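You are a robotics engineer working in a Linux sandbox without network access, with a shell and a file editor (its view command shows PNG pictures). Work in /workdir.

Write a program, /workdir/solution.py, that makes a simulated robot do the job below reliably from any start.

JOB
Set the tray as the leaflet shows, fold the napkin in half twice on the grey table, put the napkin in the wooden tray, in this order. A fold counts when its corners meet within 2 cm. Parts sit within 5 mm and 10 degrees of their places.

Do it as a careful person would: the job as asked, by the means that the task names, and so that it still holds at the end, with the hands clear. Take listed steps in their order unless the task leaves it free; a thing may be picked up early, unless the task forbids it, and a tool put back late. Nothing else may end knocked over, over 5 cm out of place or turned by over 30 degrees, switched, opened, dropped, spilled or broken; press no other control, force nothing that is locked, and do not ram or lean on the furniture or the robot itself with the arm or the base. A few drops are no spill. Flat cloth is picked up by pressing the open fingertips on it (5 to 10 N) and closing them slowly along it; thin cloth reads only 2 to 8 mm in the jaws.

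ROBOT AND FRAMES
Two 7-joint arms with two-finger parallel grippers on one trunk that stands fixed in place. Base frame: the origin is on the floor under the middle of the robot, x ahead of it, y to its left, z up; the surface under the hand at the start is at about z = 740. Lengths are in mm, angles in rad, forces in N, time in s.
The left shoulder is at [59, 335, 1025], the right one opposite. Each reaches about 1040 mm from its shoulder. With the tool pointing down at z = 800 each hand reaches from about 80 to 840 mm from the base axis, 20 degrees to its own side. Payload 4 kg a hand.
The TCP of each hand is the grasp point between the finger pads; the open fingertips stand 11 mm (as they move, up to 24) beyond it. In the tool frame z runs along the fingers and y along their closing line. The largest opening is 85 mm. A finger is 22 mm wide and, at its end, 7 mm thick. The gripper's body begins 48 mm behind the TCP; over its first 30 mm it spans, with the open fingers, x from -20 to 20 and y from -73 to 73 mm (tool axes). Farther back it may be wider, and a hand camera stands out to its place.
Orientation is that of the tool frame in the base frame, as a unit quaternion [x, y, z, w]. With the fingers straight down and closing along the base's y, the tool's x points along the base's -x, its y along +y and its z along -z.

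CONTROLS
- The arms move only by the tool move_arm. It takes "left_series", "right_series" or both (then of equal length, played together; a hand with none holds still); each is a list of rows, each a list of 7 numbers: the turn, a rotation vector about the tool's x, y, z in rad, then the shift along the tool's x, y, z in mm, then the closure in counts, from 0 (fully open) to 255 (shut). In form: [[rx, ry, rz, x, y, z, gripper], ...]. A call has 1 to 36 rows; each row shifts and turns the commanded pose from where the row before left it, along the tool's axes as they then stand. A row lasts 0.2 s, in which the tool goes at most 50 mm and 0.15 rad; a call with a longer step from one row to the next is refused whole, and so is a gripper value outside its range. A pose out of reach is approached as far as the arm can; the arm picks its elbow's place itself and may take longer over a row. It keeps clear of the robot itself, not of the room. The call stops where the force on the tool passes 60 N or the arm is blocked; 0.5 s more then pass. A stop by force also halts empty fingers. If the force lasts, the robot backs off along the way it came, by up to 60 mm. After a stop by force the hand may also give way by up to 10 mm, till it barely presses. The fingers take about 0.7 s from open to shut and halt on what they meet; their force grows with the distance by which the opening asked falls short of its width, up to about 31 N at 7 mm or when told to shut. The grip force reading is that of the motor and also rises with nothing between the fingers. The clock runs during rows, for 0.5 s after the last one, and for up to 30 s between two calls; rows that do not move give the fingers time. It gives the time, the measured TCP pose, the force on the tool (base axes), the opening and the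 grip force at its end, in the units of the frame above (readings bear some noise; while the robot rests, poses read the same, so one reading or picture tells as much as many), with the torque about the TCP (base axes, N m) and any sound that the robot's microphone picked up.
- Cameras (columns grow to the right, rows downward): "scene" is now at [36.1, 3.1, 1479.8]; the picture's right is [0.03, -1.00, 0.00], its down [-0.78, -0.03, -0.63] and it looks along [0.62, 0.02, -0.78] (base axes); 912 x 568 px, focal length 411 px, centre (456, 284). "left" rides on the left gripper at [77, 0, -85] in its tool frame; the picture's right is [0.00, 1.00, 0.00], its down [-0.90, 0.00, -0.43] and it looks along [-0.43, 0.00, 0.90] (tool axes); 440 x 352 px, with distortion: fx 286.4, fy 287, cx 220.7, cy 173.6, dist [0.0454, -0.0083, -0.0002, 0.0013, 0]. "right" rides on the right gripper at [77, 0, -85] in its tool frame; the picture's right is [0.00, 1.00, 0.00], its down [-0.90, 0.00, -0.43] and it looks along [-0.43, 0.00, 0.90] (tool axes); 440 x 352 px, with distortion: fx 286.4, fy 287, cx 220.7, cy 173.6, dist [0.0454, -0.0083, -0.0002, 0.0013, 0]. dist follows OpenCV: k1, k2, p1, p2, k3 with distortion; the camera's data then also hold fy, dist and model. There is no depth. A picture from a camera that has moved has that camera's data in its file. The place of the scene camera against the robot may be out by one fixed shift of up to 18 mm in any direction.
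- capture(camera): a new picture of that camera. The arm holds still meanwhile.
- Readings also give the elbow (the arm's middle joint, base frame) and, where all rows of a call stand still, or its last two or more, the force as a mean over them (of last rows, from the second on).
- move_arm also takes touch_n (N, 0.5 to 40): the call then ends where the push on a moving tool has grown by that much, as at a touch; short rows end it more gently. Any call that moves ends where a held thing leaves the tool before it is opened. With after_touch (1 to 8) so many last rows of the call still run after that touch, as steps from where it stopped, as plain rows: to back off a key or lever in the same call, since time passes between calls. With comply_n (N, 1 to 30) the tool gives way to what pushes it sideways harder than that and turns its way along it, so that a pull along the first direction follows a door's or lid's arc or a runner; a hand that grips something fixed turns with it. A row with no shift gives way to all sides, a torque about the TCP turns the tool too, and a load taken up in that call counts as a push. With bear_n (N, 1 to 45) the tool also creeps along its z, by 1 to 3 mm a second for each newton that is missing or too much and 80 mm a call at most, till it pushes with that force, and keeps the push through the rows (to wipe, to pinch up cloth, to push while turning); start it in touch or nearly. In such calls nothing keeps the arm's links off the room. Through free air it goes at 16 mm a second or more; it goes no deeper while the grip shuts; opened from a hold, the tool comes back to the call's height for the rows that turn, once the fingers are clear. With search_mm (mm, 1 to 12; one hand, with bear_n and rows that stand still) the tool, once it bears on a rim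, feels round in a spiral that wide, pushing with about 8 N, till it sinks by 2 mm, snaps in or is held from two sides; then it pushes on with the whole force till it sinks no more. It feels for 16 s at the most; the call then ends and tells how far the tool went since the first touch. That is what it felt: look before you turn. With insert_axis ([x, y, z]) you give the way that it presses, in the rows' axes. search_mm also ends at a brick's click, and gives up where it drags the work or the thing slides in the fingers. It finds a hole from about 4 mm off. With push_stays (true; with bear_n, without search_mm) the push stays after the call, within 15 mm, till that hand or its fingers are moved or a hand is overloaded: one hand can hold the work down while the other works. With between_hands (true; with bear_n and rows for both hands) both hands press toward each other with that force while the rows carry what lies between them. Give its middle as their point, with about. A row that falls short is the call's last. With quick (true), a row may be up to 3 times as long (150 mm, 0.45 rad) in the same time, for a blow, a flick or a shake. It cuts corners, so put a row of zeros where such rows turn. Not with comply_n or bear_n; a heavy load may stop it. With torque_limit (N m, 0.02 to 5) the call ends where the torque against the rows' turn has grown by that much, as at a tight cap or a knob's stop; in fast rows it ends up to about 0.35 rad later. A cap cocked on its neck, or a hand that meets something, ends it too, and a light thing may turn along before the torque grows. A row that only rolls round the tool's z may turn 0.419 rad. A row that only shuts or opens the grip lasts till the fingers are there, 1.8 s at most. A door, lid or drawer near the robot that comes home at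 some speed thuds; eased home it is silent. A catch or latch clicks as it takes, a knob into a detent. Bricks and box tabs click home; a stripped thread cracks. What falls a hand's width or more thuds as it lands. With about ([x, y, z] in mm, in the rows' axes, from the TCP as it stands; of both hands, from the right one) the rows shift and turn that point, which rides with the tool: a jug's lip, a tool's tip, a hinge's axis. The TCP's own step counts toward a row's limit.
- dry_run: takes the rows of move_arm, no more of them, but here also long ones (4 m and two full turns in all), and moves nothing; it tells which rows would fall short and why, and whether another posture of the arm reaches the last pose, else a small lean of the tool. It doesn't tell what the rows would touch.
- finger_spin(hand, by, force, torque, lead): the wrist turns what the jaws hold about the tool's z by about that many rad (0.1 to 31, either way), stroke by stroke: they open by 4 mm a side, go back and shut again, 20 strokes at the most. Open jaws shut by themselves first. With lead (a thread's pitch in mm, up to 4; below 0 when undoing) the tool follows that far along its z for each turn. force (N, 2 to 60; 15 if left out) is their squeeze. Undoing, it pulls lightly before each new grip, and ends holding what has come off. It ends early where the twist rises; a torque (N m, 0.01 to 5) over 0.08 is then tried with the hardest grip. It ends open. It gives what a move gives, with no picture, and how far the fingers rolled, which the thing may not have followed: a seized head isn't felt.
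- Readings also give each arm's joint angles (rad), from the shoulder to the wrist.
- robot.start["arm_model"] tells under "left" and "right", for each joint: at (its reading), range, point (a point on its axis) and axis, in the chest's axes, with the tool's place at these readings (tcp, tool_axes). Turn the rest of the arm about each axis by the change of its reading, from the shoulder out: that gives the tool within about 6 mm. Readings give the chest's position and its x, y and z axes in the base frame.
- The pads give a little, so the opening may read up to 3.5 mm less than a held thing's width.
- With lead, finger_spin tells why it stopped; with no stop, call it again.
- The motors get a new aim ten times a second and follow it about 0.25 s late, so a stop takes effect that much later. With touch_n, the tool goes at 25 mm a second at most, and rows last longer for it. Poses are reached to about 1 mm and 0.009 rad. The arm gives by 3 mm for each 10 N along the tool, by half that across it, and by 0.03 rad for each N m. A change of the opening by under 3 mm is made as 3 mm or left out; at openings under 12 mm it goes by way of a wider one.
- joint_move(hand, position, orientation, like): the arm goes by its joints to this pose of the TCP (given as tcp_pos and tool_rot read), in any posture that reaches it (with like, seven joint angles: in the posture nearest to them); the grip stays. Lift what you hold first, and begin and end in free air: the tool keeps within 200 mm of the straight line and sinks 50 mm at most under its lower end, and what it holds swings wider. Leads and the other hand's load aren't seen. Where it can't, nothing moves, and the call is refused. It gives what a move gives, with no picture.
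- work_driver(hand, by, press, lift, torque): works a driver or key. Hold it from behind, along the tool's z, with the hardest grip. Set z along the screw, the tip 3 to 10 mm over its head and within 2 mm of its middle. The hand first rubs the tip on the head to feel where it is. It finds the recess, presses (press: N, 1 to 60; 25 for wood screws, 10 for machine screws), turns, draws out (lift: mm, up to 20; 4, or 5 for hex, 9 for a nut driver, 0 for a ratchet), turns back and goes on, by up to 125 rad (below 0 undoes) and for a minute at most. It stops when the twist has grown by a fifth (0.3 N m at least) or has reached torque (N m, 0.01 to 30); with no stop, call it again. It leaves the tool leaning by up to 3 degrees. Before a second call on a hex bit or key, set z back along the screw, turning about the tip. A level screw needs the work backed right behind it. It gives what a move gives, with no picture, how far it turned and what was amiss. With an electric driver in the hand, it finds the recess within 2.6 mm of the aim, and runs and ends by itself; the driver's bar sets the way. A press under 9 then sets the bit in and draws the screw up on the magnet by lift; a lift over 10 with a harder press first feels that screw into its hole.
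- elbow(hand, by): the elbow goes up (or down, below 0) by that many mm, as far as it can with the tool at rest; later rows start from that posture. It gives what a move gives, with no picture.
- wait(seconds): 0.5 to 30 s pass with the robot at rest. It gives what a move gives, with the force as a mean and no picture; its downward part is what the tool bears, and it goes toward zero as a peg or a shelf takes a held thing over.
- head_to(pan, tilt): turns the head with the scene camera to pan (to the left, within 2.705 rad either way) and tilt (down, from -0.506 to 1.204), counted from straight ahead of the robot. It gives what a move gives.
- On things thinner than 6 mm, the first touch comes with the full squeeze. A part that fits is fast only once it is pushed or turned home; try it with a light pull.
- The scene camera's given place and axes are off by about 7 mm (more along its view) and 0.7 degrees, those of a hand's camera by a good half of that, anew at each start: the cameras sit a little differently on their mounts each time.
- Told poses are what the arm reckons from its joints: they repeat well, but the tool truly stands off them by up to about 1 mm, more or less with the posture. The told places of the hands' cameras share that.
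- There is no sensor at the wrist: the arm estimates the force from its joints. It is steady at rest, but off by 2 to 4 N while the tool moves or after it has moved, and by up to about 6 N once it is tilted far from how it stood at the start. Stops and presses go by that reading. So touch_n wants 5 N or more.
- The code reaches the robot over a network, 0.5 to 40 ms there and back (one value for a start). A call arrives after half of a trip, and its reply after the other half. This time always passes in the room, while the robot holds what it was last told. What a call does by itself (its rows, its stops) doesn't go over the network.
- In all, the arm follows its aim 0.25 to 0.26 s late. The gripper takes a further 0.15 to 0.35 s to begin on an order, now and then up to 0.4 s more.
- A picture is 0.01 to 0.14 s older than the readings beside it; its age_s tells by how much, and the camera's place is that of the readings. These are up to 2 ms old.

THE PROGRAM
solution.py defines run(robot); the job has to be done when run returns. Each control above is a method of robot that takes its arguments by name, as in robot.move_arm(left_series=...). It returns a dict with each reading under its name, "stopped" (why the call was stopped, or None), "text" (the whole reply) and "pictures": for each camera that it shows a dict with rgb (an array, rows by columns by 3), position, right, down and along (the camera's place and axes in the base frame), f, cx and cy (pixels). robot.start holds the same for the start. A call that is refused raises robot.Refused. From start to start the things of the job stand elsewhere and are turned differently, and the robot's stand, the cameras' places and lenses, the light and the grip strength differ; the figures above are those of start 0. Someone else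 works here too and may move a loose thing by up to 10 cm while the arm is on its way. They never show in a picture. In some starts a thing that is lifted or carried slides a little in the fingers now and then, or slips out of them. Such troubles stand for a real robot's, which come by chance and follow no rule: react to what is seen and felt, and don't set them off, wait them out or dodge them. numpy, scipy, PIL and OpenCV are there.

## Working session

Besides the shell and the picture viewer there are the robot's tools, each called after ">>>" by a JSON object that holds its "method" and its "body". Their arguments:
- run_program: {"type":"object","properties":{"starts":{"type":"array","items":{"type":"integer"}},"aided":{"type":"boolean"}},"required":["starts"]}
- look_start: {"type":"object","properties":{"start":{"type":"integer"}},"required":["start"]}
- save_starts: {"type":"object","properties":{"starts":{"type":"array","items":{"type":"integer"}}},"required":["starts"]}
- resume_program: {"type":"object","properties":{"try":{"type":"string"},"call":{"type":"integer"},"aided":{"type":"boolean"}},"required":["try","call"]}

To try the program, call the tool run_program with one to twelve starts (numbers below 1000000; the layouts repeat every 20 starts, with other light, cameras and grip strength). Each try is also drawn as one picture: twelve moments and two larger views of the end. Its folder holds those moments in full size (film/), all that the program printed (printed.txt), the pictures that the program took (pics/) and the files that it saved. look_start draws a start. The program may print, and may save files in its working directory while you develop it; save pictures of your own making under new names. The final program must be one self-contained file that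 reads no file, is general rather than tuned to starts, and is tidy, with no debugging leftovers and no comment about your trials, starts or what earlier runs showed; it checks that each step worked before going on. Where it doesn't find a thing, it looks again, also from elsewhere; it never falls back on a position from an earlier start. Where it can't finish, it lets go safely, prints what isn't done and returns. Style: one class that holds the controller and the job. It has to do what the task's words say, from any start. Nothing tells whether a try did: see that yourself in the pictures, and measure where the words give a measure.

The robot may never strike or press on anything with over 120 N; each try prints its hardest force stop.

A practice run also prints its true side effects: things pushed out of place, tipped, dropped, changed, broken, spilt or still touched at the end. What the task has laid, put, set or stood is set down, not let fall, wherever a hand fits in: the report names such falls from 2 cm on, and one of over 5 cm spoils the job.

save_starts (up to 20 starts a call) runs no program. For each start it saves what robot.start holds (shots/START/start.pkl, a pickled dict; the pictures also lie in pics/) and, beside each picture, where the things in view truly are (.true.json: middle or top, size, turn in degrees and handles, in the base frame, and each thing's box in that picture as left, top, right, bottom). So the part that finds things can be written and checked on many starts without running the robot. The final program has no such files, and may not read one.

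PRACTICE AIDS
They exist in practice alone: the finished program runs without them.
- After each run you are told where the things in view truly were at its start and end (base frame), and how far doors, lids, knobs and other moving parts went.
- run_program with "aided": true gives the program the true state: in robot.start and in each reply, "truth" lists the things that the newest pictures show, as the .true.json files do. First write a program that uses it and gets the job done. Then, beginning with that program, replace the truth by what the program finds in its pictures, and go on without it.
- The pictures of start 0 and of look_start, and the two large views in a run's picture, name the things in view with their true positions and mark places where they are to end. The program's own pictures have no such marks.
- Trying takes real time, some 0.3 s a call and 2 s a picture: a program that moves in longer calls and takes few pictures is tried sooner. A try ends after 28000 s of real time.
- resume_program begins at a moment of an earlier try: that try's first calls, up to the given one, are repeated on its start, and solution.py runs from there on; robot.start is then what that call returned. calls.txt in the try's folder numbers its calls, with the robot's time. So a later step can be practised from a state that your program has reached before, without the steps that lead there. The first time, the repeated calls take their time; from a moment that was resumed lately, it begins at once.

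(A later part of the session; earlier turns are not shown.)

```bash
cd /workdir; sed -n 260,700p solution.py
```

```text
        arm, mirror = heading(wrist), 1 if hand == "right" else -1
        lift = (np.arctan2(np.hypot(*wrist[:2]), wrist[2])
                - np.arccos((UPPER_ARM ** 2 + span ** 2 - FOREARM ** 2) / (2 * UPPER_ARM * span)))
        bend = np.arccos((span ** 2 - UPPER_ARM ** 2 - FOREARM ** 2) / (2 * UPPER_ARM * FOREARM))
        rest = Rotation.from_euler("ZY", [arm, lift + bend]).inv() * Rotation.from_matrix(axes)
        twist, pitch, roll = rest.as_euler("ZYZ")
        if abs(twist) > most_twist:
            twist, pitch, roll = wrap(twist + np.pi), -pitch, roll + np.pi
        return np.array([mirror * arm, lift, 0, bend, -mirror * twist, pitch, mirror * wrap(np.pi - roll)])

    def travel(self, hand, position, axes, most_twist=2.2):
        """Takes a hand to a pose through the free air above everything on the table."""
        safe = TABLE + 155
        here = self.pose(hand)[0]
        if here[2] < safe - 5:
            self.go(hand, (flat(here) + safe * Z,), step=35)
        above = flat(position) + max(position[2], safe) * Z
        try:
            self.now = self.robot.joint_move(hand=hand, position=above.tolist(),
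                                             orientation=Rotation.from_matrix(axes).as_quat().tolist(),
                                             like=self.posture(hand, above, axes, most_twist).tolist())
            stopped = self.now["stopped"]
        except self.robot.Refused:
            stopped = self.go(hand, (above, axes), step=40)
        if not stopped and position[2] < safe:
            stopped = self.go(hand, (position, axes), step=35)
        if stopped:
            raise RuntimeError(f"the {hand} arm was stopped on its way: {stopped}")

    def park(self, hand):
        """Stretches the arm out high at its own side, clear of the other and of the head's view."""
        self.travel(hand, np.array([740, SHOULDER[hand][1], 1140]), tool(0, 0.95))

    def viewpoint(self, hand, target, distance, yaw=0.0, lean=0.3):
        """A pose in reach with the camera aimed at the target; yaw counts from the arm's direction."""
        outward = unit(flat(target - SHOULDER[hand]))
        for extra in sorted(np.arange(-0.8, 0.9, 0.04), key=abs):
            axes = tilted(tool(heading(outward) + yaw, lean), -extra * outward)
            position = target - axes @ (CAMERA_AXIS * distance + CAMERA_AT)
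            if NEAREST + 35 < self.stretch(hand, position, axes) < FARTHEST - 10:
                break
        return position, axes

    # ------------------------------------------------------------------ seeing

    def picture(self, camera):
        shot = self.robot.capture(camera=camera)["pictures"][camera]
        return Record(camera=camera, rgb=shot["rgb"], position=np.array(shot["position"]),
                      axes=np.array([shot["right"], shot["down"], shot["along"]]).T,
                      focal=(shot["f"], shot.get("fy", shot["f"])), centre=(shot["cx"] - 0.5, shot["cy"] - 0.5),
                      lens=shot.get("dist", np.zeros(5)), gap=self.asked.get(camera))

    def look(self, hand, target, distance, yaw=0.0, lean=0.3):
        self.travel(hand, *self.viewpoint(hand, target, distance, yaw, lean))
        return self.picture(hand)

    def camera_pose(self, pic):
        mount = self.mount[pic.camera]
        return pic.position + pic.axes @ mount[:3], pic.axes @ Rotation.from_rotvec(mount[3:]).as_matrix()

    def project(self, pic, points):
        """Column and row of the points, and whether they are in view and not behind the fingers."""
        eye, axes = self.camera_pose(pic)
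        local = (points - eye) @ axes
        x, y = np.moveaxis(local[..., :2] / np.maximum(local[..., 2:], 1), -1, 0)
        k1, k2, p1, p2, k3 = pic.lens
        r2 = np.minimum(x * x + y * y, 2)
        radial = 1 + r2 * (k1 + r2 * (k2 + r2 * k3))
        col = pic.focal[0] * (x * radial + 2 * p1 * x * y + p2 * (r2 + 2 * x * x)) + pic.centre[0]
        row = pic.focal[1] * (y * radial + 2 * p2 * x * y + p1 * (r2 + 2 * y * y)) + pic.centre[1]
        rows, cols = pic.rgb.shape[:2]
        seen = (col > 2) & (col < cols - 3) & (row > 2) & (row < rows - 3)
        if pic.gap == OPEN:
            seen &= (row < pic.centre[1] + 35) | (abs(col - pic.centre[0]) < 86)
        elif pic.gap is not None:
            seen &= row < pic.centre[1] + 12
        return col, row, seen

    def overhead(self, pic, low, high):
        """The picture as seen from above between two corners on the table, with edges and hues.

        An edge is a complex number with twice the gradient's angle, and a size of about 1
        wherever the picture has a clear line, be it bright or in shadow.
        """
        eye, axes = self.camera_pose(pic)
        scale = max(pic.focal[0] * axes[2, 2] / (TABLE + 20 - eye[2]), 0.6)
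        x, y = np.meshgrid(*[np.arange(low[i], high[i], 1 / scale) for i in (0, 1)], indexing="ij")
        col, row, seen = self.project(pic, np.stack([x, y, np.full_like(x, TABLE)], -1))
        rgb = cv2.remap(pic.rgb, col.astype(np.float32), row.astype(np.float32), cv2.INTER_LINEAR)
        logs = np.log(cv2.GaussianBlur(rgb / np.float32(self.grey.get(pic.camera, 1)), (0, 0), 0.8) + 12)
        slope = np.gradient(logs, axis=0) + 1j * np.gradient(logs, axis=1)
        power = (abs(slope) ** 2).sum(2) + 1e-9
        usual = cv2.GaussianBlur(power, (0, 0), 3) + power / 2 + 0.03 ** 2
        warm, yellow = logs[..., 0] - logs[..., 1], logs[..., 1] - logs[..., 2]
        hues = {"blue": warm + yellow < -0.35,
                "red": (warm > 0.4) & (yellow < 0.75 * warm),
                "cloth": (warm > 0.35) & (yellow < 0.4 * warm),
                "yellow": (yellow > 0.45) & (warm < 0.4),
                "wood": (warm > 0.15) & (warm < 0.6) & (yellow > 0.2),
                "grey": (abs(warm) < 0.25) & (abs(yellow) < 0.4)}
        return Record(rgb=rgb, seen=seen, light=logs.mean(2), warm=warm, yellow=yellow, hues=hues,
                      edge=seen * (slope ** 2).sum(2) / np.sqrt(power * usual),
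                      low=np.array(low[:2]), scale=scale, foot=complex(*eye[:2]), height=eye[2] - TABLE)

    def learn_grey(self, pics, low, high):
        """Takes the colour that prevails on this part of the table as the camera's grey."""
        views = [self.overhead(pic, low, high) for pic in pics]
        pixels = np.vstack([view.rgb[view.seen] for view in views]) + 1.0
        self.grey[pics[0].camera] = np.median(pixels / pixels.mean(1, keepdims=True), axis=0)

    @staticmethod
    def sample(view, layer, at, smooth=False):
        """Values of a layer at table points given as x + iy; zero outside the view."""
        i, j = (at.real - view.low[0]) * view.scale, (at.imag - view.low[1]) * view.scale
        if smooth:
            return map_coordinates(layer, [i, j], order=1)
        i, j = np.rint(i).astype(int), np.rint(j).astype(int)
        rows, cols = layer.shape
        return layer[i.clip(0, rows - 1), j.clip(0, cols - 1)] * ((i >= 0) & (i < rows) & (j >= 0) & (j < cols))

    @staticmethod
    def on_table(view, level, z):
        """Where points at x + iy and height z appear in the view."""
        return view.foot + (level - view.foot) * view.height / (view.height + TABLE - z)

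    def cast(self, view, points, poses):
        """Where the points of an upright thing at these poses appear in the view, and their normals."""
        x, y, z, yaw, _ = poses.T[..., None]
        turn = np.exp(1j * yaw)
        return (self.on_table(view, x + 1j * y + turn * (points[:, 0] + 1j * points[:, 1]), z + points[:, 2]),
                turn * np.exp(1j * points[:, 3]))

    def silhouette(self, view, shape, poses, seam=False):
        """Points round the outline of a round body in the view, or along the near side of its seam.

        Each is the body's farthest point in a direction given as level part and rise.
        """
        x, y, z, yaw, tilt = poses.T[..., None]
        radius, height = np.transpose(shape.seam if seam else shape.body) - [[0], [shape.pivot]]
        middle, z, lean = x + 1j * y, z + shape.pivot, np.sin(tilt) * np.exp(1j * yaw)
        eye_level, eye_rise = view.foot - middle, view.height + TABLE - z
        level = np.exp(1j * np.arange(20) * np.pi / 10)
        rise = -(eye_level / level).real / eye_rise
        if seam:
            share = np.hypot(1, rise) / np.hypot(abs(eye_level), eye_rise)
            level, rise = level + share * eye_level, rise + share * eye_rise
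        along = (lean * level.conj()).real + rise * np.cos(tilt)
        across = np.sqrt(abs(level) ** 2 + rise ** 2 - along ** 2 + 1e-9)
        outer = ((along / across)[..., None] * height + radius).argmax(2)
        out = radius[outer] / across
        up = height[outer] - out * along
        return self.on_table(view, middle + up * lean + out * level, z + up * np.cos(tilt) + out * rise)

    @staticmethod
    def probes(corners, weight):
        """Points on the sides of polygons, and the factors that make an edge along them count positive."""
        sides = np.roll(corners, -1, 1) - corners + 1e-6
        factors = -sides.conj() / sides * abs(sides) / abs(sides).sum(1, keepdims=True) * weight / 2
        return [(corners + share * sides, factors) for share in (0.25, 0.75)]

    def match(self, views, kind, poses, smooth=False):
        """How well a thing of this kind explains the views at each pose: up to about 0.8."""
        shape = SHAPES[kind]
        edges, hue, weight = np.zeros((3, len(poses)))
        for view in views:
            some = self.sample(view, view.seen, self.cast(view, circles((0, shape.pivot))[:1], poses)[0][:, 0])
            at, normal = self.cast(view, shape.rims, poses[some])
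            upright = poses[some, 4:] == 0
            probes = [(at, upright / normal ** 2)]
            if shape.body:
                corners = self.silhouette(view, shape, poses[some])
                probes += self.probes(corners, 20)
                spots = (corners + corners.mean(1, keepdims=True)) / 2
            else:
                spots = self.cast(view, shape.spots, poses[some])[0]
            if shape.seam and not upright.all():
                probes += self.probes(self.silhouette(view, shape, poses[some], seam=True), 5)
            at, factors = map(np.hstack, zip(*probes))
            factors /= abs(factors).sum(1, keepdims=True)
            share = (self.sample(view, view.seen, at) * abs(factors)).sum(1)
            edges[some] += (self.sample(view, view.edge, at, smooth) * factors).real.sum(1)
            hue[some] += share * self.sample(view, view.hues[shape.hue], spots).mean(1)
            weight[some] += share
        return edges / (weight + 0.2) * np.minimum(2 * hue / (weight + 1e-6), 1)

    def best_match(self, views, kind, poses, steps):
        """The thing at the best of these poses (x, y, z, yaw, tilt), refined from such steps down."""
        if not len(poses):
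            return Record(kind=kind, score=0.0)
        scores = [self.match(views, kind, poses[i:i + 20000]) for i in range(0, len(poses), 20000)]
        pose = poses[np.concatenate(scores).argmax()]
        near = grid(*[np.arange(-2, 3) * step if step else [0] for step in steps])
        for fine in (1.5, 0.75, 0.3, 0.12):
            scores = self.match(views, kind, pose + fine * near, smooth=True)
            pose = pose + fine * near[scores.argmax()]
        return Record(kind=kind, at=pose[:3], yaw=pose[3], tilt=pose[4], score=scores.max())

    def search(self, views, kind, places, stances=None):
        """The best match for a part among these places, upright or else in these stances (yaw, tilt)."""
        shape = SHAPES[kind]
        if shape.hue != "grey":
            spread = np.ones((3, 3) if kind == "spoon" else (25, 25))
            level, z = places[:, :2] @ [1, 1j], places[:, 2] + shape.pivot
            places = places[sum(self.sample(view, cv2.dilate(np.uint8(view.hues[shape.hue] & view.seen), spread),
                                            self.on_table(view, level, z)) for view in views) > 0]
        if stances is None:
            stances = grid(np.arange(0, 2 * np.pi, 0.07) if kind == "spoon" else [0], [0])
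        poses = np.c_[np.repeat(places, len(stances), 0), np.tile(stances, (len(places), 1))]
        found = self.best_match(views, kind, poses, (1, 1, 0, 0.02 * (len(stances) > 1), 0))
        return self.right_way_round(views, found) if kind == "spoon" and found.score else found

    def right_way_round(self, views, spoon):
        """The spoon, or its reverse on the same handle if the views show the bowl at the other end."""
        pose = [*spoon.at + 2 * HANDLE * toward(spoon.yaw), spoon.yaw + np.pi, 0]
        reverse = self.best_match(views, "spoon", np.array([pose]), (1, 1, 0, 0.02, 0))
        here, there = (self.best_match(views, "bowl", np.array([[*each.at, each.yaw, 0]]), (0.7, 0.7, 0, 0, 0)).score
                       for each in (spoon, reverse))
        return reverse if there > max(here + 0.1, GOOD_MATCH["bowl"]) else spoon

    @staticmethod
    def front_edge(views):
        """The x at which the dark floor gives way to the table."""
        xs = np.arange(150, 520, 0.5)
        rises = []
        for view in views:
            at = xs[:, None] + 1j * np.arange(-350, 350, 10)
            rise = np.gradient(BreakfastJob.sample(view, view.light, at, smooth=True), axis=0)
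            whole = cv2.erode(np.uint8(view.seen), np.ones((7, 7)), borderValue=0)
            rises.append(rise * BreakfastJob.sample(view, whole, at))
        return xs[np.hstack(rises).sum(1).argmax()]

    # ------------------------------------------------------------------ finding the tray

    def on_tray(self, x, y, height=RECESS_FLOOR):
        along = toward(self.tray.yaw)
        return self.tray.at + np.multiply.outer(x, along) + np.multiply.outer(y, left_of(along)) \
            + np.multiply.outer(height, Z)

    def in_tray_frame(self, places):
        return (places[..., :2] - self.tray.at[:2]) @ [1, 1j] * np.exp(-1j * self.tray.yaw)

    def off_tray(self, places):
        """How far these places lie outside the tray's outline; negative inside."""
        local = self.in_tray_frame(places)
        return np.maximum(abs(local.real) - 190, abs(local.imag) - 115)

    def recess_edges(self, pic, reach):
        """For each recess point that shows: the nearest rim in the picture, its normal and a weight."""
        x, y, height, normal = RECESSES.T[..., None]
        steps = np.arange(-reach, reach + 0.1, 0.25)
        col, row, seen = self.project(pic, self.on_tray(x + steps * np.cos(normal), y + steps * np.sin(normal), height))
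        logs = cv2.GaussianBlur(np.log(pic.rgb / np.float32(self.grey[pic.camera]) + 7), (0, 0), 0.7)
        red, green, blue = (map_coordinates(logs[..., i], [row, col], order=1) for i in range(3))
        rise = 4 * np.gradient(red + green, axis=1) / 2
        index, each = rise.argmax(1), np.arange(len(rise))
        wood = ((red - green > 0.12) & (red - green < 0.75) & (green - blue > 0.1)).all(1)
        good = seen.all(1) & wood & (index > 0) & (index < len(steps) - 1) & (rise[each, index] > 0.04)
        ends = [np.hstack(self.project(pic, self.on_tray(x - s * np.sin(normal), y + s * np.cos(normal), height))[:2])
                for s in (-1, 1)]
        across = (ends[1] - ends[0]) @ [[0, 1], [-1, 0]]
        across *= (np.minimum(rise[each, index] / 0.12, 1) / np.linalg.norm(across, axis=1))[:, None]
        return good, np.c_[col[each, index], row[each, index]][good], across[good]

    def fit_tray(self, pics, calibrate=False):
        """Fits the tray's pose, and on demand the camera's mount, to the rims of the recesses."""
        camera = pics[0].camera
        first = np.r_[self.tray.at[:2], self.tray.yaw]
        leeway = np.array([10, 10, 0.03, 4, 4, 4, 0.005, 0.005, 0.005])

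        def misfit(values, edges):
            self.tray.at, self.tray.yaw = np.r_[values[:2], TABLE], values[2]
            if calibrate:
                self.mount[camera] = values[3:].copy()
            points = self.on_tray(*RECESSES.T[:3])
            gaps = [((np.transpose(self.project(pic, points[good])[:2]) - pixels) * across).sum(1)
                    for pic, (good, pixels, across) in zip(pics, edges)]
            drift = np.r_[values[:3] - first, values[3:]] / leeway[:len(values)]
            return np.concatenate(gaps + [np.repeat(drift / 2, 12 if calibrate else 1)])

        values = np.r_[first, self.mount[camera]] if calibrate else first
        for reach in (8, 6, 4, 3, 2) if calibrate else (4, 3, 2):
            edges = [self.recess_edges(pic, reach) for pic in pics]
            values = least_squares(misfit, values, args=(edges,), loss="soft_l1", f_scale=0.5,
                                   x_scale=leeway[:len(values)]).x
            gaps = misfit(values, edges)
        return (abs(gaps) < 1).sum()

    def spot_tray(self):
        """Finds the table's edge and the tray roughly with the head's camera."""
        for pan in (0.0, -0.3, 0.3):
            self.now = self.robot.head_to(pan=pan, tilt=0.95)
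            pic = self.picture("scene")
            self.front = self.front_edge([self.overhead(pic, (140, -400), (540, 400))])
            self.learn_grey([pic], (self.front + 20, -350), (self.front + 130, 400))
            view = self.overhead(pic, (self.front, -650), (self.front + 650, 450))
            poses = grid(self.front + np.arange(130, 480, 6), np.arange(-400, 200, 6), [TABLE],
                         np.arange(0, 2 * np.pi, 0.05), [0])
            wood = cv2.blur(np.float32(view.hues["wood"]), (100, 100))
            poses = poses[self.sample(view, wood, poses[:, :2] @ [1, 1j]) > 0.7]
            self.tray = self.best_match([view], "tray", poses, (2, 2, 0, 0.01, 0))
            if self.tray.score > 0.15:
                return
        raise RuntimeError("the tray was not found")

    def close_in_on_tray(self, spread):
        """Finds the tray, and which way round it lies, in the right hand's picture of all of it."""
        pic = self.look("right", self.tray.at, 400, lean=0.44)
        view = self.overhead(pic, self.tray.at - 250 - spread, self.tray.at + 250 + spread)
        shifts, turns = np.arange(-spread, spread, 3), np.arange(-spread, spread, 6) / 400
        poses = np.r_[self.tray.at, self.tray.yaw, 0] + grid(shifts, shifts, [0], np.r_[turns, turns + np.pi], [0])
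        tray = self.best_match([view], "tray", poses, (1, 1, 0, 0.005, 0))
        if tray.score < 0.15:
            raise RuntimeError("the tray was not found from close by")
        self.tray = tray

    def calibrate_on_tray(self):
        """Measures the tray, and how the right camera sits on its hand, from several sides."""
        self.close_in_on_tray(45)
        pics = [self.look("right", self.on_tray(x, y, INSERT_TOP), distance, yaw, lean)
                for x, y, distance, yaw, lean in ((100, -50, 210, 0, 0.2), (150, 0, 230, 1.4, 0.2),
                                                  (100, 0, 230, 2.8, 0), (50, 0, 230, -1.4, 0.2),
                                                  (100, 50, 210, 0, 0.2))]
        if self.fit_tray(pics, calibrate=True) < 200:
            raise RuntimeError("the tray's recesses could not be measured")

    # ------------------------------------------------------------------ finding the parts

    def survey(self, yaw=0.0):
        """Views of the table's front part, each place from more than one side."""
        stations = ((250, -380), (80, -380), (80, -230), (80, -80), (80, 70), (80, 220), (250, 130), (250, -20))
        pics = [self.look("right", np.array([self.front + x, y, TABLE]), 330, yaw) for x, y in stations]
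        self.learn_grey(pics, (self.front + 30, -350), (self.front + 150, 200))
        return [self.overhead(pic, (self.front - 70, -560), (self.front + 480, 450)) for pic in pics]

    @staticmethod
    def discs(things):
        """Rows of x, y, radius and top for these things as obstacles."""
        return np.array([[*(thing.at + x * toward(thing.yaw))[:2], radius, thing.at[2] + SHAPES[thing.kind].height]
                         for thing in things for x, radius in SHAPES[thing.kind].discs]).reshape(-1, 4)

    def vacant(self, places, others):
        """Those of the places that none of the other things stands on."""
        discs = self.discs(others)
        return places[(apart(places[:, None], discs) > discs[:, 2] + 5).all(1)]

    def resting_places(self, xs, ys):
        """A grid of points on the table, or on the tray where that covers it."""
        places = grid(xs, ys, [TABLE])
        height = np.where(self.in_tray_frame(places).real < INSERT_EDGE, TRAY_FLOOR, INSERT_TOP - 2)
        return places + np.outer(height * (self.off_tray(places) < 0), Z)

    def find_parts(self):
        """Finds every loose part and the egg holder; tells salt from pepper by the lighter body."""
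        views, turns = [], np.arange(0, 2 * np.pi, 0.04)
        beside = np.c_[37 * np.cos(turns), 37 * np.sin(turns), 0 * turns, turns, 0 * turns]
        for yaw in (0.0, 0.7):
            views += self.survey(yaw)
            self.front = self.front_edge(views) + 3
            places = self.resting_places(self.front + np.arange(-10, 400, 2), np.arange(-480, 380, 2))
            places = places[self.off_tray(places) > 5]
            self.parts = []
            for kind, count in PART_COUNTS.items():
                for _ in range(count):
                    part = self.search(views, kind, self.vacant(places, self.parts))
                    if part.score > GOOD_MATCH[kind]:
                        self.parts.append(part)
            if len(self.parts) == sum(PART_COUNTS.values()):
                poses = np.vstack([np.r_[egg.at, 0, 0] + beside for egg in self.of_kind("egg")])
                self.holder = self.best_match(views, "holder", poses, (1, 1, 0, 0.015, 0))
                if self.holder.score > 0.2:
                    break
        else:
            raise RuntimeError("not all parts of the tray were found")
        for egg in self.of_kind("egg"):
            egg.at[2] += HOLDER_SEAT * (apart(egg.at, self.holder.at) < 45)
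        for shaker in self.of_kind("shaker"):
            pic = self.look("right", shaker.at + 25 * Z, 250, lean=-0.2)
            views.append(self.overhead(pic, shaker.at - 90, shaker.at + 90))
        self.parts.sort(key=lambda part: self.body_light(views, part) if part.kind == "shaker" else 0)

    def of_kind(self, kind):
        return [part for part in self.parts if part.kind == kind]

    def besides(self, part):
        return [other for other in self.parts if other is not part]

    def body_light(self, views, shaker):
        """Brightness of a shaker's body against the table round it, in the views from the side."""
        lights, weights = [], []
        for view in views:
            pose = np.array([[*shaker.at, np.angle(view.foot - complex(*shaker.at[:2])), 0]])
            body = self.cast(view, grid([14], [-4, 0, 4], [20, 26, 32], [0]), pose)[0]
            table = self.cast(view, circles((34, 0)), pose)[0]
            table = table[self.sample(view, view.seen, table)]
            if self.sample(view, view.seen, body).all():
                lights.append(np.median(self.sample(view, view.light, body))
                              - np.percentile(self.sample(view, view.light, table), 60))
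                weights.append((abs(view.foot - complex(*shaker.at[:2])) / view.height) ** 3)
        return np.average(lights, weights=weights)

    def sight(self, part, radius):
        """Looks for the part in the right camera's picture within radius of its place."""
        view = self.overhead(self.picture("right"), part.at - radius - 90, part.at + radius + 90)
        shifts = np.arange(-radius, radius + 1, 1.5)
        others = [other for other in self.parts if apart(other.at, part.at) > 15]
        places = self.vacant(part.at + grid(shifts, shifts, [0]), others)
        return self.search([view], part.kind, places, np.array([[part.yaw, part.tilt]]) if part.tilt else None)

    def search_fallen(self, views, kind, places):
        """The best match for a part that may stand on one of these places or lie on its side there."""
        shape, standing = SHAPES[kind], self.search(views, kind, places)
        if not shape.body:
            return standing
        stances = grid(np.arange(0, 2 * np.pi, np.pi / (12 if len(places) > 1000 else 30)), [np.pi / 2])
        lying = self.search(views, kind, places - shape.sinking * Z, stances)
        return lying if lying.score > max(standing.score, GOOD_LYING_MATCH) else standing

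    def examine(self, part):
        """Measures the place and tilt of a round part from three sides. Tells whether it was seen."""
        pivot = self.pivot(part)
        views = [self.overhead(self.look("right", pivot, 230, yaw, -0.4), pivot - 150, pivot + 150)
                 for yaw in (-2.1, 0, 2.1)]
        if part.kind == "egg":
            shifts = np.arange(-9, 10, 3)
            poses = grid(shifts, shifts, shifts, np.arange(0, 2 * np.pi, np.pi / 8), np.arange(0.05, 1.8, 0.2))
            found = self.best_match(views, "egg", np.r_[part.at, 0, 0] + poses, (1, 1, 1, 0.15, 0.04))
            found.yaw += np.pi * (found.tilt < 0)
            found.tilt = abs(found.tilt) * (abs(found.tilt) > LEAST_TILT)
        else:
            shifts = np.arange(-24, 25, 2)
            places = self.vacant(self.resting_places(pivot[0] + shifts, pivot[1] + shifts), self.besides(part))
            found = self.search_fallen(views, part.kind, places)
        return self.adopt(part, found)

    @staticmethod
    def adopt(part, found):
        """Takes the found pose for the part's if the match is good, and tells whether it is."""
        good = found.score > GOOD_MATCH[part.kind]
        if good:
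            part.at, part.yaw, part.tilt = found.at, found.yaw, found.tilt
        return good
```

```bash
cd /workdir; sed -n 700,1040p solution.py
```

```text
        return good

    def seek(self, part, goal):
        """Looks again for a part that is not where it was: first round there, then everywhere."""
        places = self.resting_places(self.front + np.arange(-10, 500, 3), np.arange(-600, 400, 3))
        places = np.vstack([self.vacant(places, self.besides(part)), goal])
        for everywhere in (False, True):
            if everywhere:
                views, middle = self.survey(), self.tray.at
                views.append(self.overhead(self.look("right", middle, 400), middle - 250, middle + 250))
            else:
                views = [self.overhead(self.look("right", part.at, 330, yaw, lean), part.at - 230, part.at + 230)
                         for yaw, lean in ((-0.7, 0.44), (0.7, 0.1), (2.2, 0.1))]
            found = self.search_fallen(views, part.kind, places[everywhere | (apart(places, part.at) < 150)])
            if self.adopt(part, found) and (not SHAPES[part.kind].body or self.examine(part)):
                return
        raise RuntimeError(f"the {part.kind} is lost")

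    # ------------------------------------------------------------------ setting the tray

    @staticmethod
    def clearance(position, axes, opening, discs):
        """Room between the hand at this pose and the obstacles."""
        tip, gap = fingertip(opening), opening / 2
        half = np.vstack([grid([-11, 0, 11], [gap, gap + 7], [tip]),
                          grid([-11, 0, 11], [gap, gap + 12], [tip - 12, tip - 25, tip - 38]),
                          grid([-16, 0, 16], [gap + 15, gap + 30], [tip - 46]),
                          grid([-20, 20], [0, 25, 50, 70], [-48]),
                          grid([-55, 67, 100], [0, 18], [-78]),
                          grid([-45, 45], [0, 30], [-105, -135])])
        points = position + np.vstack([half, half * [1, -1, 1]]) @ axes.T
        room = np.maximum(apart(points[:, None], discs) - discs[:, 2], points[:, 2:] - discs[:, 3])
        return room.min(initial=50)

    @staticmethod
    def pivot(part):
        return part.at + SHAPES[part.kind].pivot * Z

    def grasp_pose(self, part, axes):
        """The TCP's place for holding the part, with the fingertips 8 mm below its pivot."""
        shape = SHAPES[part.kind]
        point = self.pivot(part) + shape.offset * toward(part.yaw) + 7 * abs(axes[2, 0]) * Z
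        return point - (fingertip(shape.width) - 8) * axes[:, 2]

    def plan_grasp(self, part, goal):
        """Tool axes for taking the part and for setting it down as the goal, with room round the fingers.

        Their leans about the closing line differ by the tilt that the part is to lose.
        """
        around = self.discs(self.besides(part) + [self.holder] * (part.kind != "egg"))
        rim = self.on_tray(*box(0, 0, 364, 214, TRAY_RIM, 14, 0).T[:3])
        around = np.vstack([around, np.c_[rim[:, :2], np.full(len(rim), 9), rim[:, 2]]])
        width, righting = SHAPES[part.kind].width, part.tilt - goal.tilt

        def cost(at, axes, position, opening):
            twist = abs(wrap(tool_angles(axes)[0] - heading(at - SHOULDER["right"])))
            if twist > 2.85 or not all(NEAREST < self.stretch("right", position + rise * Z, axes) < FARTHEST
                                       for rise in (0, 110)):
                return np.inf
            room = self.clearance(position, axes, opening, around[apart(around, at) > 12])
            if righting > 0.6 and (room < 2 or abs(self.posture("right", position, axes)[5]) > 1.9):
                return np.inf
            return twist + 0.5 * max(0, 10 - room) + 3 * max(0, 3 - room)

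        any_yaw, plans = np.arange(0, 2 * np.pi, 0.15), []
        choices = [(any_yaw, any_yaw, 0)]
        if part.kind == "spoon" or part.tilt:
            choices = [([part.yaw + turn], any_yaw if righting else [goal.yaw + turn], righting * np.cos(turn))
                       for turn in (0, np.pi)]
        least, most = -0.31 - righting / 4, 0.51 + righting / 3
        for takes, sets, change in choices:
            for lean in np.arange(max(least, least - change) + 0.01, min(most, most - change), 0.05):
                taking, take = min(((cost(part.at, axes, self.grasp_pose(part, axes), width + 18), axes)
                                    for axes in (tool(yaw, lean) for yaw in takes)), key=itemgetter(0))
                hold = (self.grasp_pose(part, take) - self.pivot(part)) @ take
                putting, put = min(((cost(goal.at, axes, self.pivot(goal) + axes @ hold, width + 8), axes)
                                    for axes in (tool(yaw, lean + change) for yaw in sets)), key=itemgetter(0))
                plans.append((taking + putting + 4 * abs(lean) + 6 * abs(lean + change), take, put))
        total, take, put = min(plans, key=itemgetter(0), default=(np.inf, None, None))
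        return (take, put) if total < np.inf else None

    def holds(self, part):
        return abs(self.opening("right") - SHAPES[part.kind].width + 1.5) < 5

    def aim_at(self, part, place):
        """Brings the open hand over the part and makes sure of its pose. Gives the grasp's plan."""
        for _ in range(5):
            plan = self.plan_grasp(part, place())
            if plan is None:
                return None
            self.travel("right", self.grasp_pose(part, plan[0]) + 105 * Z, plan[0])
            at, yaw = part.at, part.yaw
            if not self.adopt(part, self.sight(part, 20)):
                self.seek(part, place().at)
                continue
            turned = wrap(part.yaw - yaw) * (part.kind == "spoon")
            if apart(part.at, at) < 8 and abs(turned) < 0.15:
                return Rotation.from_rotvec(turned * Z).as_matrix() @ plan[0], plan[1]
        raise RuntimeError(f"the {part.kind} could not be seen clearly")

    def take(self, part, axes):
        """Takes the part up. Gives the TCP's place from its pivot in tool axes, or None after a miss."""
        width = SHAPES[part.kind].width
        position = self.grasp_pose(part, axes)
        self.go("right", (position + 45 * Z, axes, width + 18), (None, None, None, 2))
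        if not self.go("right", (position, axes), step=5, touch_n=8):
            self.go("right", (None, None, width + 4), (None, None, 0))
            if self.holds(part):
                hold = (self.pose("right")[0] - self.pivot(part)) @ axes * [1, 0, 1]
                self.go("right", (position + 15 * Z,), (position + 95 * Z,), step=15)
                return hold
        self.release(width + 18)
        return None

    def put(self, part, place, axes, hold):
        """Carries the held part to the pose that place() gives and sets it down. Tells whether it got there.

        Where the part comes to bear too high, it may be on a rim: the hand then feels for the
        recess a little to each side.
        """
        def seat():
            turned = Rotation.from_rotvec((place().yaw - planned.yaw) * Z).as_matrix() @ axes
            return self.pivot(place()) + turned @ hold, turned

        planned = place()
        if self.holds(part) and part.tilt - planned.tilt > 0.6:
            self.go("right", (self.pose("right")[0] + 80 * Z,))
            self.travel("right", seat()[0] + 150 * Z, axes)
        elif self.holds(part) and not self.go("right", (seat()[0] + 95 * Z, axes), step=35):
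            self.fit_tray([self.picture("right")])
        if self.holds(part):
            position, axes_there = seat()
            self.go("right", (position + 95 * Z, axes_there), (position + 25 * Z,), (None, None, None, 2))
            ahead = unit(flat(axes_there[:, 0]))
            for shift in (0 * ahead, -ahead, ahead, left_of(ahead), -left_of(ahead), 0 * ahead):
                if not self.holds(part):
                    break
                aim = position + 2.5 * shift
                self.go("right", (aim + 12 * Z, axes_there), (None, None, None, 2))
                self.go("right", (aim - 0.5 * Z, axes_there, None, 7), touch_n=6)
                if self.pose("right")[0][2] < position[2] + 2.5:
                    break
        arrived, goal = self.holds(part), place()
        part.at = goal.at if arrived else flat(self.pose("right")[0]) + TABLE * Z
        part.yaw, part.tilt = goal.yaw, goal.tilt
        self.release(SHAPES[part.kind].width + 8)
        return arrived

    def release(self, opening):
        """Opens the right hand that far and draws it straight up."""
        position = self.pose("right")[0]
        self.go("right", (None, None, opening), (None, None, None, 2))
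        self.go("right", (position + 20 * Z, None, None, 3), (position + 105 * Z,), (None, None, OPEN))

    def sits(self, part, goal):
        """Whether the pictures show the part upright at the goal."""
        if part.kind == "egg":
            return self.examine(part) and apart(part.at, goal.at) < 6 and not part.tilt
        return (self.adopt(part, self.sight(part, 12)) and apart(part.at, goal.at) < 4
                and (part.kind != "spoon" or abs(wrap(part.yaw - goal.yaw)) < 0.12))

    def make_room(self, part):
        """Moves what stands on the table too close to a fallen part into the compartment."""
        axes = tool(part.yaw)
        hand = self.grasp_pose(part, axes), axes, SHAPES[part.kind].width + 18
        for other in self.besides(part):
            movable = other.kind != "egg" and not other.tilt and self.off_tray(other.at) > 0
            if movable and self.clearance(*hand, self.discs([other])) < 2:
                sidings = self.on_tray(*SIDINGS.T, TRAY_FLOOR)
                siding = max(sidings, key=lambda at: apart(self.discs(self.parts), at).min())
                self.set_part(other, other.kind, lambda: (siding, self.tray.yaw + np.pi / 2))

    def set_part(self, part, name, spot):
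        """Brings the part to the point and yaw that spot() gives, and checks that it sits there.

        What one grasp cannot bring there is first laid in the compartment and turned: a spoon
        toward its place, a fallen part with its top toward the robot.
        """
        def place():
            at, yaw = spot()
            return Record(kind=part.kind, at=at, yaw=yaw, tilt=0.0)

        def stopover():
            at = self.on_tray(*COMPARTMENT, TRAY_FLOOR - SHAPES[part.kind].sinking * np.sin(part.tilt) ** 2)
            yaw = heading(SHOULDER["right"] - at) if part.tilt else spot()[1]
            goal = Record(kind=part.kind, at=at, yaw=part.yaw + np.clip(wrap(yaw - part.yaw), -2, 2), tilt=part.tilt)
            return lambda: goal

        for _ in range(8):
            if part.tilt:
                self.make_room(part)
            goal, plan = place, self.aim_at(part, place)
            if plan is None:
                goal = stopover()
                plan = self.aim_at(part, goal)
            if plan is None:
                raise RuntimeError(f"the {name} is out of reach")
            hold = self.take(part, plan[0])
            if hold is None:
                continue
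            if not self.put(part, goal, plan[1], hold) or part.tilt:
                self.seek(part, place().at)
            elif goal is place and self.sits(part, place()):
                return
        raise RuntimeError(f"the {name} could not be set in its place")

    def missing(self, steps):
        """Those of the steps whose part is meant to be on top but does not show there."""
        def shows(kind, at):
            found = self.search(views, kind, at + grid(shifts, shifts, [0]))
            return found.score > STILL_THERE and apart(found.at, at) < 15

        middle, shifts = self.on_tray(105, 0, INSERT_TOP), np.arange(-6, 7, 1.5)
        views = [self.overhead(self.look("right", middle, 290, yaw, 0.3), middle - 200, middle + 200)
                 for yaw in (-0.8, 0.8)]
        return [(part, name, spot) for part, name, spot in steps
                if part.kind not in ("mustard", "cup") and not shows(part.kind, spot()[0])]

    def set_tray(self):
        """The leaflet's steps: pots, lid, cups, eggs, spoons. What goes astray meanwhile is set again."""
        def recess(xy):
            return lambda: (self.on_tray(*xy), self.tray.yaw + np.pi / 2)

        def atop(bearer, height):
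            return lambda: (bearer.at + height * Z, 0.0)

        pots, cups = self.of_kind("mustard") + self.of_kind("shaker"), self.of_kind("cup")
        steps = ([(pot, name, recess(xy)) for pot, (name, xy) in zip(pots, POT_PLACES.items())]
                 + [(lid, "mustard lid", atop(pots[0], LID_SEAT)) for lid in self.of_kind("lid")]
                 + [(cup, "egg cup", recess(xy)) for cup, xy in zip(cups, CUP_PLACES)]
                 + [(egg, "egg", atop(cup, EGG_SEAT)) for egg, cup in zip(self.of_kind("egg"), cups)]
                 + [(spoon, "spoon", recess(xy)) for spoon, xy in zip(self.of_kind("spoon"), SPOON_PLACES)])
        for step in steps:
            self.set_part(*step)
        for step in self.missing(steps):
            self.set_part(*step)

    def find_things(self):
        for hand in HANDS:
            self.park(hand)
        self.spot_tray()
        self.learn_grey([self.look("right", np.array([self.front + 100, -80, TABLE]), 330)],
                        (self.front + 20, -350), (self.front + 150, 200))
        self.calibrate_on_tray()
        self.find_parts()


    # ------------------------------------------------------------------ seeing the napkin

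    @staticmethod
    def cloth_in(view):
        """Where the view shows the napkin, with its light stripes filled in."""
        kernel = np.ones((int(8 * view.scale) * 2 + 1,) * 2)
        return cv2.morphologyEx(np.uint8(view.hues["cloth"] & view.seen), cv2.MORPH_CLOSE, kernel)

    def outline(self, pic, around, reach, height=0.0):
        """The napkin as this picture shows it within reach of a place, or None.

        Its corners run near right, near left, far left, far right. Lengths are those of its
        right and left side, widths those of its near and far side.
        """
        view = self.overhead(pic, around - reach, around + reach)
        rims = cv2.findContours(self.cloth_in(view), cv2.RETR_EXTERNAL, cv2.CHAIN_APPROX_NONE)[0]
        rims = [rim for rim in rims if cv2.contourArea(rim) > (70 * view.scale) ** 2]
        if not rims:
            return None
        i, j = max(rims, key=cv2.contourArea)[:, 0, ::-1].T
        foot = np.array([view.foot.real, view.foot.imag])
        points = foot + (view.low + np.c_[i, j] / view.scale - foot) * (1 - height / view.height)
        yaw = wrap(4 * np.radians(cv2.minAreaRect(np.float32(points))[2])) / 4
        axes = np.array([toward(yaw), left_of(toward(yaw))])
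        corners = []
        for signs in ((-1, -1), (-1, 1), (1, 1), (1, -1)):
            out = points @ axes[:, :2].T * signs
            corners.append(out[out.sum(1) > out.sum(1).max() - 20].max(0) * signs @ axes + TABLE * Z)
        corners = np.array(corners)
        return Record(corners=corners, middle=corners.mean(0), view=view,
                      yaw=heading(corners[2:].sum(0) - corners[:2].sum(0)),
                      lengths=apart(corners[[0, 1]], corners[[3, 2]]), widths=apart(corners[[0, 3]], corners[[1, 2]]),
                      whole=cv2.erode(np.uint8(view.seen), np.ones((5, 5)), borderValue=0)[i, j].all())

    def spot_napkin(self):
        """The napkin's rough place, by the head's camera."""
        for pan in (0.3, 0.0, 0.6, -0.4):
            self.now = self.robot.head_to(pan=pan, tilt=0.95)
            napkin = self.outline(self.picture("scene"), np.array([self.front + 300, 100, TABLE]), 560)
            if napkin:
                return napkin.middle
        raise RuntimeError("the napkin was not found")

    def see_napkin(self, around, distance, height=0.0):
        """Measures the napkin with the right camera, which looks again till it sees all of it."""
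        for more in (0, 50, 50, 50, 0):
            target = around - 0.24 * distance * Y
            pic = self.look("right", target, distance, np.pi / 2 - heading(target - SHOULDER["right"]), 0.6)
            napkin = self.outline(pic, around, 320, height)
            if napkin and napkin.whole:
                return napkin
            around = napkin.middle if napkin else self.spot_napkin()
            distance = max(distance + more, 1.6 * napkin.widths.max() if napkin else 470)
        raise RuntimeError("the napkin could not be seen whole")

    @staticmethod
    def folds(napkin):
        """How often the napkin is neatly folded in half, by its outline; None if it lies otherwise."""
        for count, (length, width) in enumerate(NAPKIN / np.array([(1, 1), (1, 2), (2, 2)])):
            if abs(np.r_[napkin.lengths - length, napkin.widths - width]).max() < 24:
                return count
        return None

    def lies_as_seen(self, napkin):
        """Whether the right camera still shows the napkin where it was measured."""
        view = self.overhead(self.picture("right"), napkin.middle - 220, napkin.middle + 220)
        at = (napkin.middle[:2] + grid(*[np.arange(-200, 200, 4)] * 2)) @ [1, 1j]
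        at = at[self.sample(view, view.seen, at) & self.sample(napkin.view, napkin.view.seen, at)]
        before, now = (self.sample(each, self.cloth_in(each), at) for each in (napkin.view, view))
        return (before != now).sum() < 0.17 * before.sum()

    def far_side(self, strip):
        """The far right corner of the strip under its raised half, and how much farther the left one lies."""
        pic, corner = self.picture("right"), strip.corners[3]
        pic.gap = None
        view = self.overhead(pic, corner - (25, 25, 0), corner + (45, 140, 0))
        points = view.low + np.argwhere(self.cloth_in(view)) / view.scale
        left, out = points[points[:, 1] > corner[1] + 115], points @ (1, -1)
        if not len(left) or out.max() < corner @ (1, -1, 0) - 25:
            return corner, 0.0
        right = points[out > out.max() - 20]
        return np.array([right[:, 0].max(), right[:, 1].min(), TABLE]), left[:, 0].max() - right[:, 0].max()

    # ------------------------------------------------------------------ handling cloth

    def reach(self, hand, point, axes, opening=0.0, sway=None):
        """The pose with the fingertips at the point, leant along sway as far as the arm needs."""
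        sway = unit(flat(SHOULDER[hand] - point if sway is None else sway))
        for lean in sorted(np.arange(-1.2, 1.2, 0.02), key=abs):
            leant = tilted(axes, lean * sway)
            position = point - fingertip(opening) * leant[:, 2]
            if NEAREST < self.stretch(hand, position, leant) < FARTHEST:
                return position, leant
        raise RuntimeError(f"the napkin is out of the {hand} arm's reach")
```

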